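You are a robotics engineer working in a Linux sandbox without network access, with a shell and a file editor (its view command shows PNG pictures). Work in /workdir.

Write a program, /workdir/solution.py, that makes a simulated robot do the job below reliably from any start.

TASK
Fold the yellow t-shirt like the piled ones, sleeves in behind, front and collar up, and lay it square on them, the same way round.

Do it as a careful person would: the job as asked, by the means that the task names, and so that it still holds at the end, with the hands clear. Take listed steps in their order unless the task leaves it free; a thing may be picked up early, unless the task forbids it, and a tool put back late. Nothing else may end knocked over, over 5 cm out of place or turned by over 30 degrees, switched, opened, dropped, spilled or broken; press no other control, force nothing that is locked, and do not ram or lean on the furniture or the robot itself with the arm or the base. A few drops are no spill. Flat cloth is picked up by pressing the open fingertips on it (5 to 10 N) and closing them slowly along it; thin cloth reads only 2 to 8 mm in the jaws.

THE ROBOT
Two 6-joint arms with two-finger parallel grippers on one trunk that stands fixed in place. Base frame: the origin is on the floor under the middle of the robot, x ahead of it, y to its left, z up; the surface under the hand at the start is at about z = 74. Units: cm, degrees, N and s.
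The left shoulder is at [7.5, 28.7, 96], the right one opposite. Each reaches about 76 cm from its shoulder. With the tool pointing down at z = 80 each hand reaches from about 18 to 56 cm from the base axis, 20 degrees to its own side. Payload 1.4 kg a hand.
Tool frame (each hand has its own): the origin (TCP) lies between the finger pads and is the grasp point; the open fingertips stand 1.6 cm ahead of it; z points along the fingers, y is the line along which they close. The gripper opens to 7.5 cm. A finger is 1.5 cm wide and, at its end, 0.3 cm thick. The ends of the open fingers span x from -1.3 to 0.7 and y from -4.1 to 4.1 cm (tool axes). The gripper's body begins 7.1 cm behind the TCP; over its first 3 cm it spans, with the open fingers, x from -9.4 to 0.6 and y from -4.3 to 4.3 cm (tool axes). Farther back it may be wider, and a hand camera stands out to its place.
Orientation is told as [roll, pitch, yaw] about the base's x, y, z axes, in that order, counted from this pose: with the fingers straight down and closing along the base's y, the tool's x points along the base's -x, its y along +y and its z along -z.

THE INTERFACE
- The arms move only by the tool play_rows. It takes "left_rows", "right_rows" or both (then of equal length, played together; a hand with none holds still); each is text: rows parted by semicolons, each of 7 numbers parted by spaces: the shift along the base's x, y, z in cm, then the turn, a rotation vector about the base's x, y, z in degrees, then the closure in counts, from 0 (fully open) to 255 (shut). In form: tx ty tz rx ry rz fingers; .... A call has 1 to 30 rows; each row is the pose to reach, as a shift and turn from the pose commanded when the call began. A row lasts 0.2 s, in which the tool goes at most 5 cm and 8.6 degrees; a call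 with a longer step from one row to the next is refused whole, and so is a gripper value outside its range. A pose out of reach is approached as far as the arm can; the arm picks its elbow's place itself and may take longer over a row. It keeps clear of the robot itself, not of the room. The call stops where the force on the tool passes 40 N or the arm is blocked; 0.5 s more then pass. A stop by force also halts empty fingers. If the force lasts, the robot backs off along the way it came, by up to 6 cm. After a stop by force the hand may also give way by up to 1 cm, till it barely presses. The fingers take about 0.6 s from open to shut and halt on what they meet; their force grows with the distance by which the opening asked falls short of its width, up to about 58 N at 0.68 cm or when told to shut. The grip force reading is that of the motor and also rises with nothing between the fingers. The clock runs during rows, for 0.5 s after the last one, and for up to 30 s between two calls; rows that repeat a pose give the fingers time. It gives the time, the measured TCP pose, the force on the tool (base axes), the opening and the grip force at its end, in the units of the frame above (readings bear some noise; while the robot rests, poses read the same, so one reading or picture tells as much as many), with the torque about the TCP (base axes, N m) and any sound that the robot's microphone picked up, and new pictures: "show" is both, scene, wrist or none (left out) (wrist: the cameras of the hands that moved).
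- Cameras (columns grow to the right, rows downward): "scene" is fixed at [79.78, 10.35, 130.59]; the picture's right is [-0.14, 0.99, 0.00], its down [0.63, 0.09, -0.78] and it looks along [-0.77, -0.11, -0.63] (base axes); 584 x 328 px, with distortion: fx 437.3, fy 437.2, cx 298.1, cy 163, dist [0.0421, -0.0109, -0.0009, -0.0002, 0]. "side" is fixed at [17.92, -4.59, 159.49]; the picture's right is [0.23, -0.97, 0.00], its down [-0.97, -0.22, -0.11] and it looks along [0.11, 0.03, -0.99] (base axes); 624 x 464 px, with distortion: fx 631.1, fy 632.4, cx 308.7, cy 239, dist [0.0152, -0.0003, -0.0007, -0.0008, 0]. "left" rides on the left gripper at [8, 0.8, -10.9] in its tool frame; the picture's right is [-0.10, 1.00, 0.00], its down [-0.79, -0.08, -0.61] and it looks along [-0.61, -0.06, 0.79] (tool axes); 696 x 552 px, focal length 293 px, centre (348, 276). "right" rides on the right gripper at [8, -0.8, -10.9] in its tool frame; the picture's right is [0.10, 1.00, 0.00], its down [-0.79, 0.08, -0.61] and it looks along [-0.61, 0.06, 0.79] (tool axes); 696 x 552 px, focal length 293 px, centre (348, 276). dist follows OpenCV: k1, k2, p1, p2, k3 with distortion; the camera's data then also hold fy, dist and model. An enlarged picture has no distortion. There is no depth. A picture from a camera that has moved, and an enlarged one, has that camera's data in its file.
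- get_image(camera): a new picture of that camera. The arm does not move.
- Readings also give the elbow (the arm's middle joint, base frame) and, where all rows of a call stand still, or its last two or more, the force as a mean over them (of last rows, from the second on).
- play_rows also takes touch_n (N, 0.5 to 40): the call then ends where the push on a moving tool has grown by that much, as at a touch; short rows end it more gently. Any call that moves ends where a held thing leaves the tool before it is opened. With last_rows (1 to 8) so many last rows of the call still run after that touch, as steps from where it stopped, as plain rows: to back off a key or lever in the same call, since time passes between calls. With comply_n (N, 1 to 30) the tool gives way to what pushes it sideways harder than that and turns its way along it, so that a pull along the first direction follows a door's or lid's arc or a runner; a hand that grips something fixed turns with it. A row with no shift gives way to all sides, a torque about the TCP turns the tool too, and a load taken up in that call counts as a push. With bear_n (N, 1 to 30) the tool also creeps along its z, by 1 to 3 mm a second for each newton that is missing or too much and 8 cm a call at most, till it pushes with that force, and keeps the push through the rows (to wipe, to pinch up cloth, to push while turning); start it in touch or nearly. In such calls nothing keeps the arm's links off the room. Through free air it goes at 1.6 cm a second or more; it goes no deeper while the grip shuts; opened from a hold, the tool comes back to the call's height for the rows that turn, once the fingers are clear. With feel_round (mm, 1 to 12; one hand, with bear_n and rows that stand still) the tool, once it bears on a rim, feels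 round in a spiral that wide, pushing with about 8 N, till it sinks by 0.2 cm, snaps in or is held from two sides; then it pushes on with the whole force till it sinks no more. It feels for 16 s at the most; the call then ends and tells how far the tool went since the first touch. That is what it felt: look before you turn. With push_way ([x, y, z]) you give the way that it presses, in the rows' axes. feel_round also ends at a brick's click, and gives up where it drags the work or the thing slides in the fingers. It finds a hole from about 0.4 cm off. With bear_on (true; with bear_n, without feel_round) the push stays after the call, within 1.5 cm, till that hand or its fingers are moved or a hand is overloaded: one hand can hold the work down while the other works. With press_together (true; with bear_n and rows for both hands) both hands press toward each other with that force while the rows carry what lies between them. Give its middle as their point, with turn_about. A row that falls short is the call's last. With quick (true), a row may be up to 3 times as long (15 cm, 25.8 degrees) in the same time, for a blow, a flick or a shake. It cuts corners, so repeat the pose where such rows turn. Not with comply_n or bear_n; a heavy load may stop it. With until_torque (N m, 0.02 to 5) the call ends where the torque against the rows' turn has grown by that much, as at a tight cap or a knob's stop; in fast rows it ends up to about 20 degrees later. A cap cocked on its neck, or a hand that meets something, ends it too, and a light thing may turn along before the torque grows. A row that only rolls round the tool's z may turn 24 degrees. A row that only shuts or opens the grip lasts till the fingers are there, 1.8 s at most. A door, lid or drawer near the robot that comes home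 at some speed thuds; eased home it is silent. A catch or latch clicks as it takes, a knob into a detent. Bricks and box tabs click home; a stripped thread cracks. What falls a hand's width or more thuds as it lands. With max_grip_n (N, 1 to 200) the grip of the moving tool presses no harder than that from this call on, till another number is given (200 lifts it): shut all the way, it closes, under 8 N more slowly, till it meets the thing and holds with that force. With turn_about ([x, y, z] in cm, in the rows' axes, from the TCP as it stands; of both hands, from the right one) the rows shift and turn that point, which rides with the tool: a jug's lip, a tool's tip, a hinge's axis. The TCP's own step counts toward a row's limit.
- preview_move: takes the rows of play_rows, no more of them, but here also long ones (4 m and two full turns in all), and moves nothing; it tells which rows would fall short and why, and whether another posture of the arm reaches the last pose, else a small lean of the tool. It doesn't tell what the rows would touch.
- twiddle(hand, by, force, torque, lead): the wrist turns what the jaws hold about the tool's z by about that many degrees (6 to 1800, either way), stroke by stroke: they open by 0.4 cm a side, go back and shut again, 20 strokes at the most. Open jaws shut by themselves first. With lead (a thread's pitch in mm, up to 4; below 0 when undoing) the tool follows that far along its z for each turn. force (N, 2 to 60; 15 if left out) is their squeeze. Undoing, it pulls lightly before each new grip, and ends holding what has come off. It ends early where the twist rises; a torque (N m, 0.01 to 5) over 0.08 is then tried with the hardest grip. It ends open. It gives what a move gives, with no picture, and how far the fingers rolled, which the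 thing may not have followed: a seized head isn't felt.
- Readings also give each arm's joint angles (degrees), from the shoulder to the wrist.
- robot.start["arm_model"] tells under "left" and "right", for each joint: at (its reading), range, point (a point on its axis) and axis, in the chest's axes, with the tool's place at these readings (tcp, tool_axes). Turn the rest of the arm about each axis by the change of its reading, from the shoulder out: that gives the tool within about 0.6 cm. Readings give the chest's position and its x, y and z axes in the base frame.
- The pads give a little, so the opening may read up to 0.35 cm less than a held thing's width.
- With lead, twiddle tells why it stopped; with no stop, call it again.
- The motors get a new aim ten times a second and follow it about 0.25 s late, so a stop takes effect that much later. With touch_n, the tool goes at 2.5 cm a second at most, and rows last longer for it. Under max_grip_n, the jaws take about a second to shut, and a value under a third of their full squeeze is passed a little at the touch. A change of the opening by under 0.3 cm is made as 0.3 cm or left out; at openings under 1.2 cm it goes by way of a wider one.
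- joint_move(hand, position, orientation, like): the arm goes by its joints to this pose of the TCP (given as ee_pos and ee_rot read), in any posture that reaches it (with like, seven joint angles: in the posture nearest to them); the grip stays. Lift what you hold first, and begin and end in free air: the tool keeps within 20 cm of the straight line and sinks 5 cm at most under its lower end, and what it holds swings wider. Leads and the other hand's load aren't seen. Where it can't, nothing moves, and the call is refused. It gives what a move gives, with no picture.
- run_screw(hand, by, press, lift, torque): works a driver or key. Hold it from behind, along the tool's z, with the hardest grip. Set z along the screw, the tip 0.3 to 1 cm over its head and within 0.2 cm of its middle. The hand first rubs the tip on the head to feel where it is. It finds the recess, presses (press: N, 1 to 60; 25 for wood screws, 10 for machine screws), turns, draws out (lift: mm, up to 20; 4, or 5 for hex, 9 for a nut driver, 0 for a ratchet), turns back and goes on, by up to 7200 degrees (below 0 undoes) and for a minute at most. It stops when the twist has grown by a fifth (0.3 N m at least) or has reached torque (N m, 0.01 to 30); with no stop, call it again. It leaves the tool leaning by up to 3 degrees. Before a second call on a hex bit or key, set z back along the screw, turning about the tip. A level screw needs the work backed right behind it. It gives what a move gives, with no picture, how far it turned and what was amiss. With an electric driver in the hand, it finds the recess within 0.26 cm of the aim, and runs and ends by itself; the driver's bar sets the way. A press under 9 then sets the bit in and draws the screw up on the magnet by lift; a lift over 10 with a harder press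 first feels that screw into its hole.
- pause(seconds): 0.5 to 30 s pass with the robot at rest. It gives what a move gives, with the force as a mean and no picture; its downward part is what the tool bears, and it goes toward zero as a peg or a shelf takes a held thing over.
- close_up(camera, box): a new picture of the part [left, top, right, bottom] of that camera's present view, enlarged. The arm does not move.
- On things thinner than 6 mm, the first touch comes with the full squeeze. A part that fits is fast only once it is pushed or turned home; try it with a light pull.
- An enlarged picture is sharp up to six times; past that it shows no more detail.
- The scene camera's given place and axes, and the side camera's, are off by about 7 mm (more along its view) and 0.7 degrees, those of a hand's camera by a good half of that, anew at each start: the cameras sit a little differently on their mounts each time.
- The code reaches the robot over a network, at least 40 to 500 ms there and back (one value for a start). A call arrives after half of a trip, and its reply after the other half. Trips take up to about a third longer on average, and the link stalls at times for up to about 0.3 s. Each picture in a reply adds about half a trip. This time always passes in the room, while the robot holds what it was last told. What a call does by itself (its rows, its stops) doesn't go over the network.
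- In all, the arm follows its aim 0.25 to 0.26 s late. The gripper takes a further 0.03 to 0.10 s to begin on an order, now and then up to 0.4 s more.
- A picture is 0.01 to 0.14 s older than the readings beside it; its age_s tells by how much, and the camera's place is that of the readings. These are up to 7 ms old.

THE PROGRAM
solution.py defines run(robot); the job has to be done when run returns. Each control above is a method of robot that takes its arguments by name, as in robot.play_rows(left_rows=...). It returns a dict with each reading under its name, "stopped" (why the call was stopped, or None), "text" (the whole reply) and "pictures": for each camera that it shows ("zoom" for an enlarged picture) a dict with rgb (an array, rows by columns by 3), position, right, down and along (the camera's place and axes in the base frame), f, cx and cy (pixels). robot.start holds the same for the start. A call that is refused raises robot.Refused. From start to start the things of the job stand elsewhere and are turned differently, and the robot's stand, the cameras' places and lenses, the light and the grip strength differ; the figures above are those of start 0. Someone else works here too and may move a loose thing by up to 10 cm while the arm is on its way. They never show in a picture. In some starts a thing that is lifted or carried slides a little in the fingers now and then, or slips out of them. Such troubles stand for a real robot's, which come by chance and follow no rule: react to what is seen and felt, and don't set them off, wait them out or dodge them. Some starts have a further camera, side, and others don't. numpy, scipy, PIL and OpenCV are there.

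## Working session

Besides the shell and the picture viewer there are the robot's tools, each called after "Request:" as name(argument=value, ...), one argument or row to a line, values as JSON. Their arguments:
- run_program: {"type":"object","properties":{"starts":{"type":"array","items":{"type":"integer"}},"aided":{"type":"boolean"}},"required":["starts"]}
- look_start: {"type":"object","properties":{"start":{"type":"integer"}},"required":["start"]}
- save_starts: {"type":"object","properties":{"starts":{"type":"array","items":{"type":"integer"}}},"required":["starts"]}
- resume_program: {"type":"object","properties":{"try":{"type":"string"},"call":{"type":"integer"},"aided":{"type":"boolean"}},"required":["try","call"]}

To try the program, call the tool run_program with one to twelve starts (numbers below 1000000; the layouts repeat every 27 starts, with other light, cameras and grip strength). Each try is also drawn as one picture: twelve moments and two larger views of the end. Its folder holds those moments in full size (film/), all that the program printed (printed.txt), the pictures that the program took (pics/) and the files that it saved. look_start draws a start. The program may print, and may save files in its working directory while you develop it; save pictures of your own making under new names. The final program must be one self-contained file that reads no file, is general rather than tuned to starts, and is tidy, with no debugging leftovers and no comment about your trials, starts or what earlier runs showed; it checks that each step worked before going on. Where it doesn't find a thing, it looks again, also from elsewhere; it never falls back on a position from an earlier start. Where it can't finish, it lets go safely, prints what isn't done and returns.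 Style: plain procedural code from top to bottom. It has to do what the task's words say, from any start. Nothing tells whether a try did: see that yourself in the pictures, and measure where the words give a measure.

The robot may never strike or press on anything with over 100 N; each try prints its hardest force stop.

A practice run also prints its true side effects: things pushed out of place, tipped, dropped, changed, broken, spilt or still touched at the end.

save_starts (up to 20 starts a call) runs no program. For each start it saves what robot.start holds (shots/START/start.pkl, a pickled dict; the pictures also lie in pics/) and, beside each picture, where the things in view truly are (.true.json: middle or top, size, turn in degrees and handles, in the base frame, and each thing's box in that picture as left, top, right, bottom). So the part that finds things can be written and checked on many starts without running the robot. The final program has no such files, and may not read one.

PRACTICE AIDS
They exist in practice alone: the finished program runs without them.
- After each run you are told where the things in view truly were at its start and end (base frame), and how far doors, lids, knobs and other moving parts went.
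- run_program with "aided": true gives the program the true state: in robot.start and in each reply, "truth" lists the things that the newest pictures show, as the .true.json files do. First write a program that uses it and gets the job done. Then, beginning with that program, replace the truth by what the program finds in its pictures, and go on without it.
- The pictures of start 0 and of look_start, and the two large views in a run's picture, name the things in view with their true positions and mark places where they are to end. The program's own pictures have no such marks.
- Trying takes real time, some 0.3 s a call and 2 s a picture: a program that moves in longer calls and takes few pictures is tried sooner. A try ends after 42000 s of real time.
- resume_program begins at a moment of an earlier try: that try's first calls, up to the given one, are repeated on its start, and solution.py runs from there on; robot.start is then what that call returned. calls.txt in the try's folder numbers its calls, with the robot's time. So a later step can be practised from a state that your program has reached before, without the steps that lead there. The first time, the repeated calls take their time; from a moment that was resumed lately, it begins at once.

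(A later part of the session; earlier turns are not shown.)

View /workdir/v042.png

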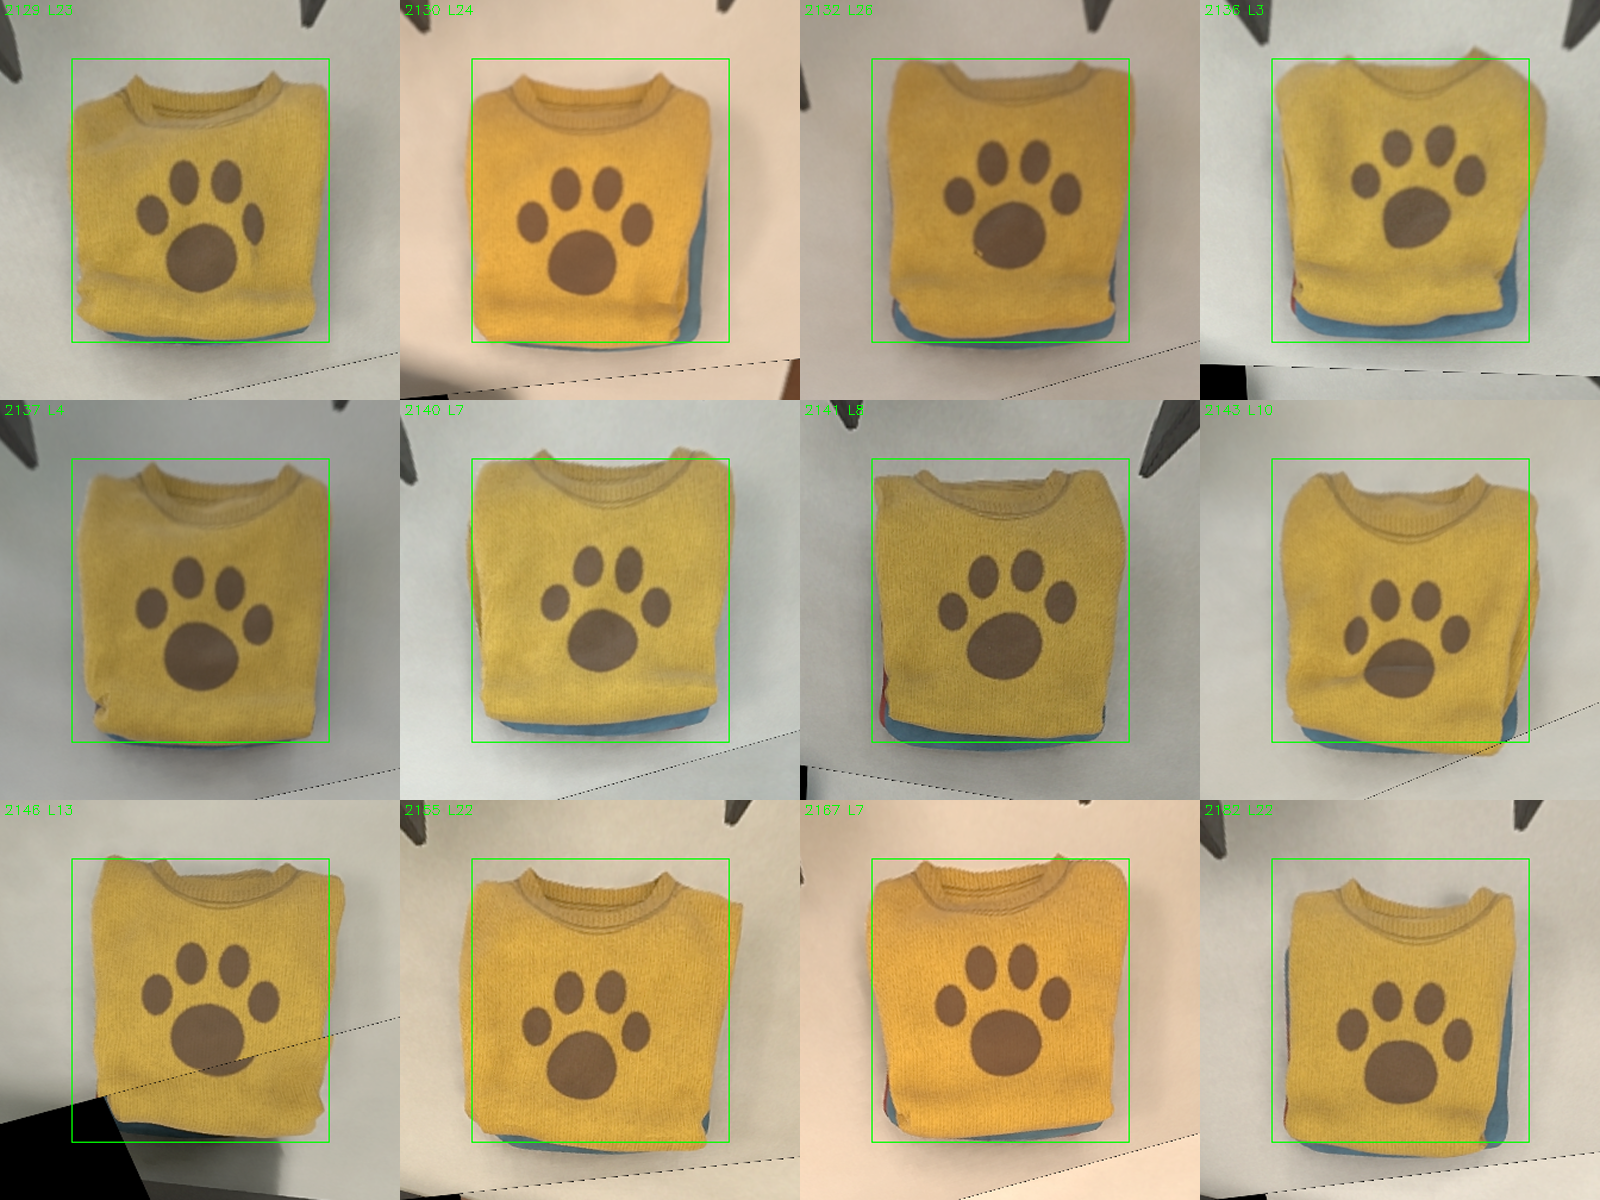

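View /workdir/runs/042_start2155/film.png

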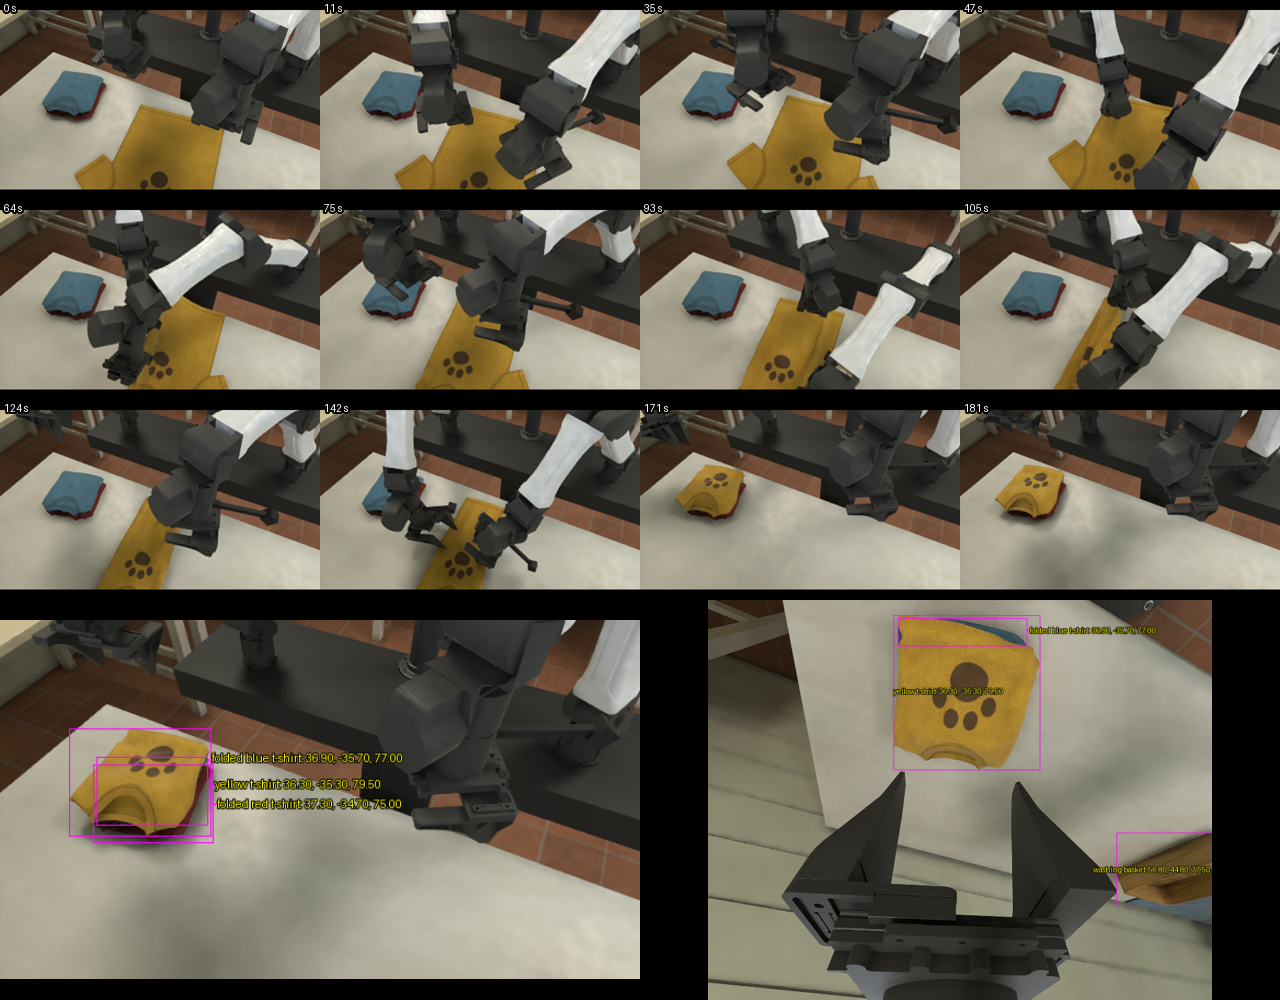

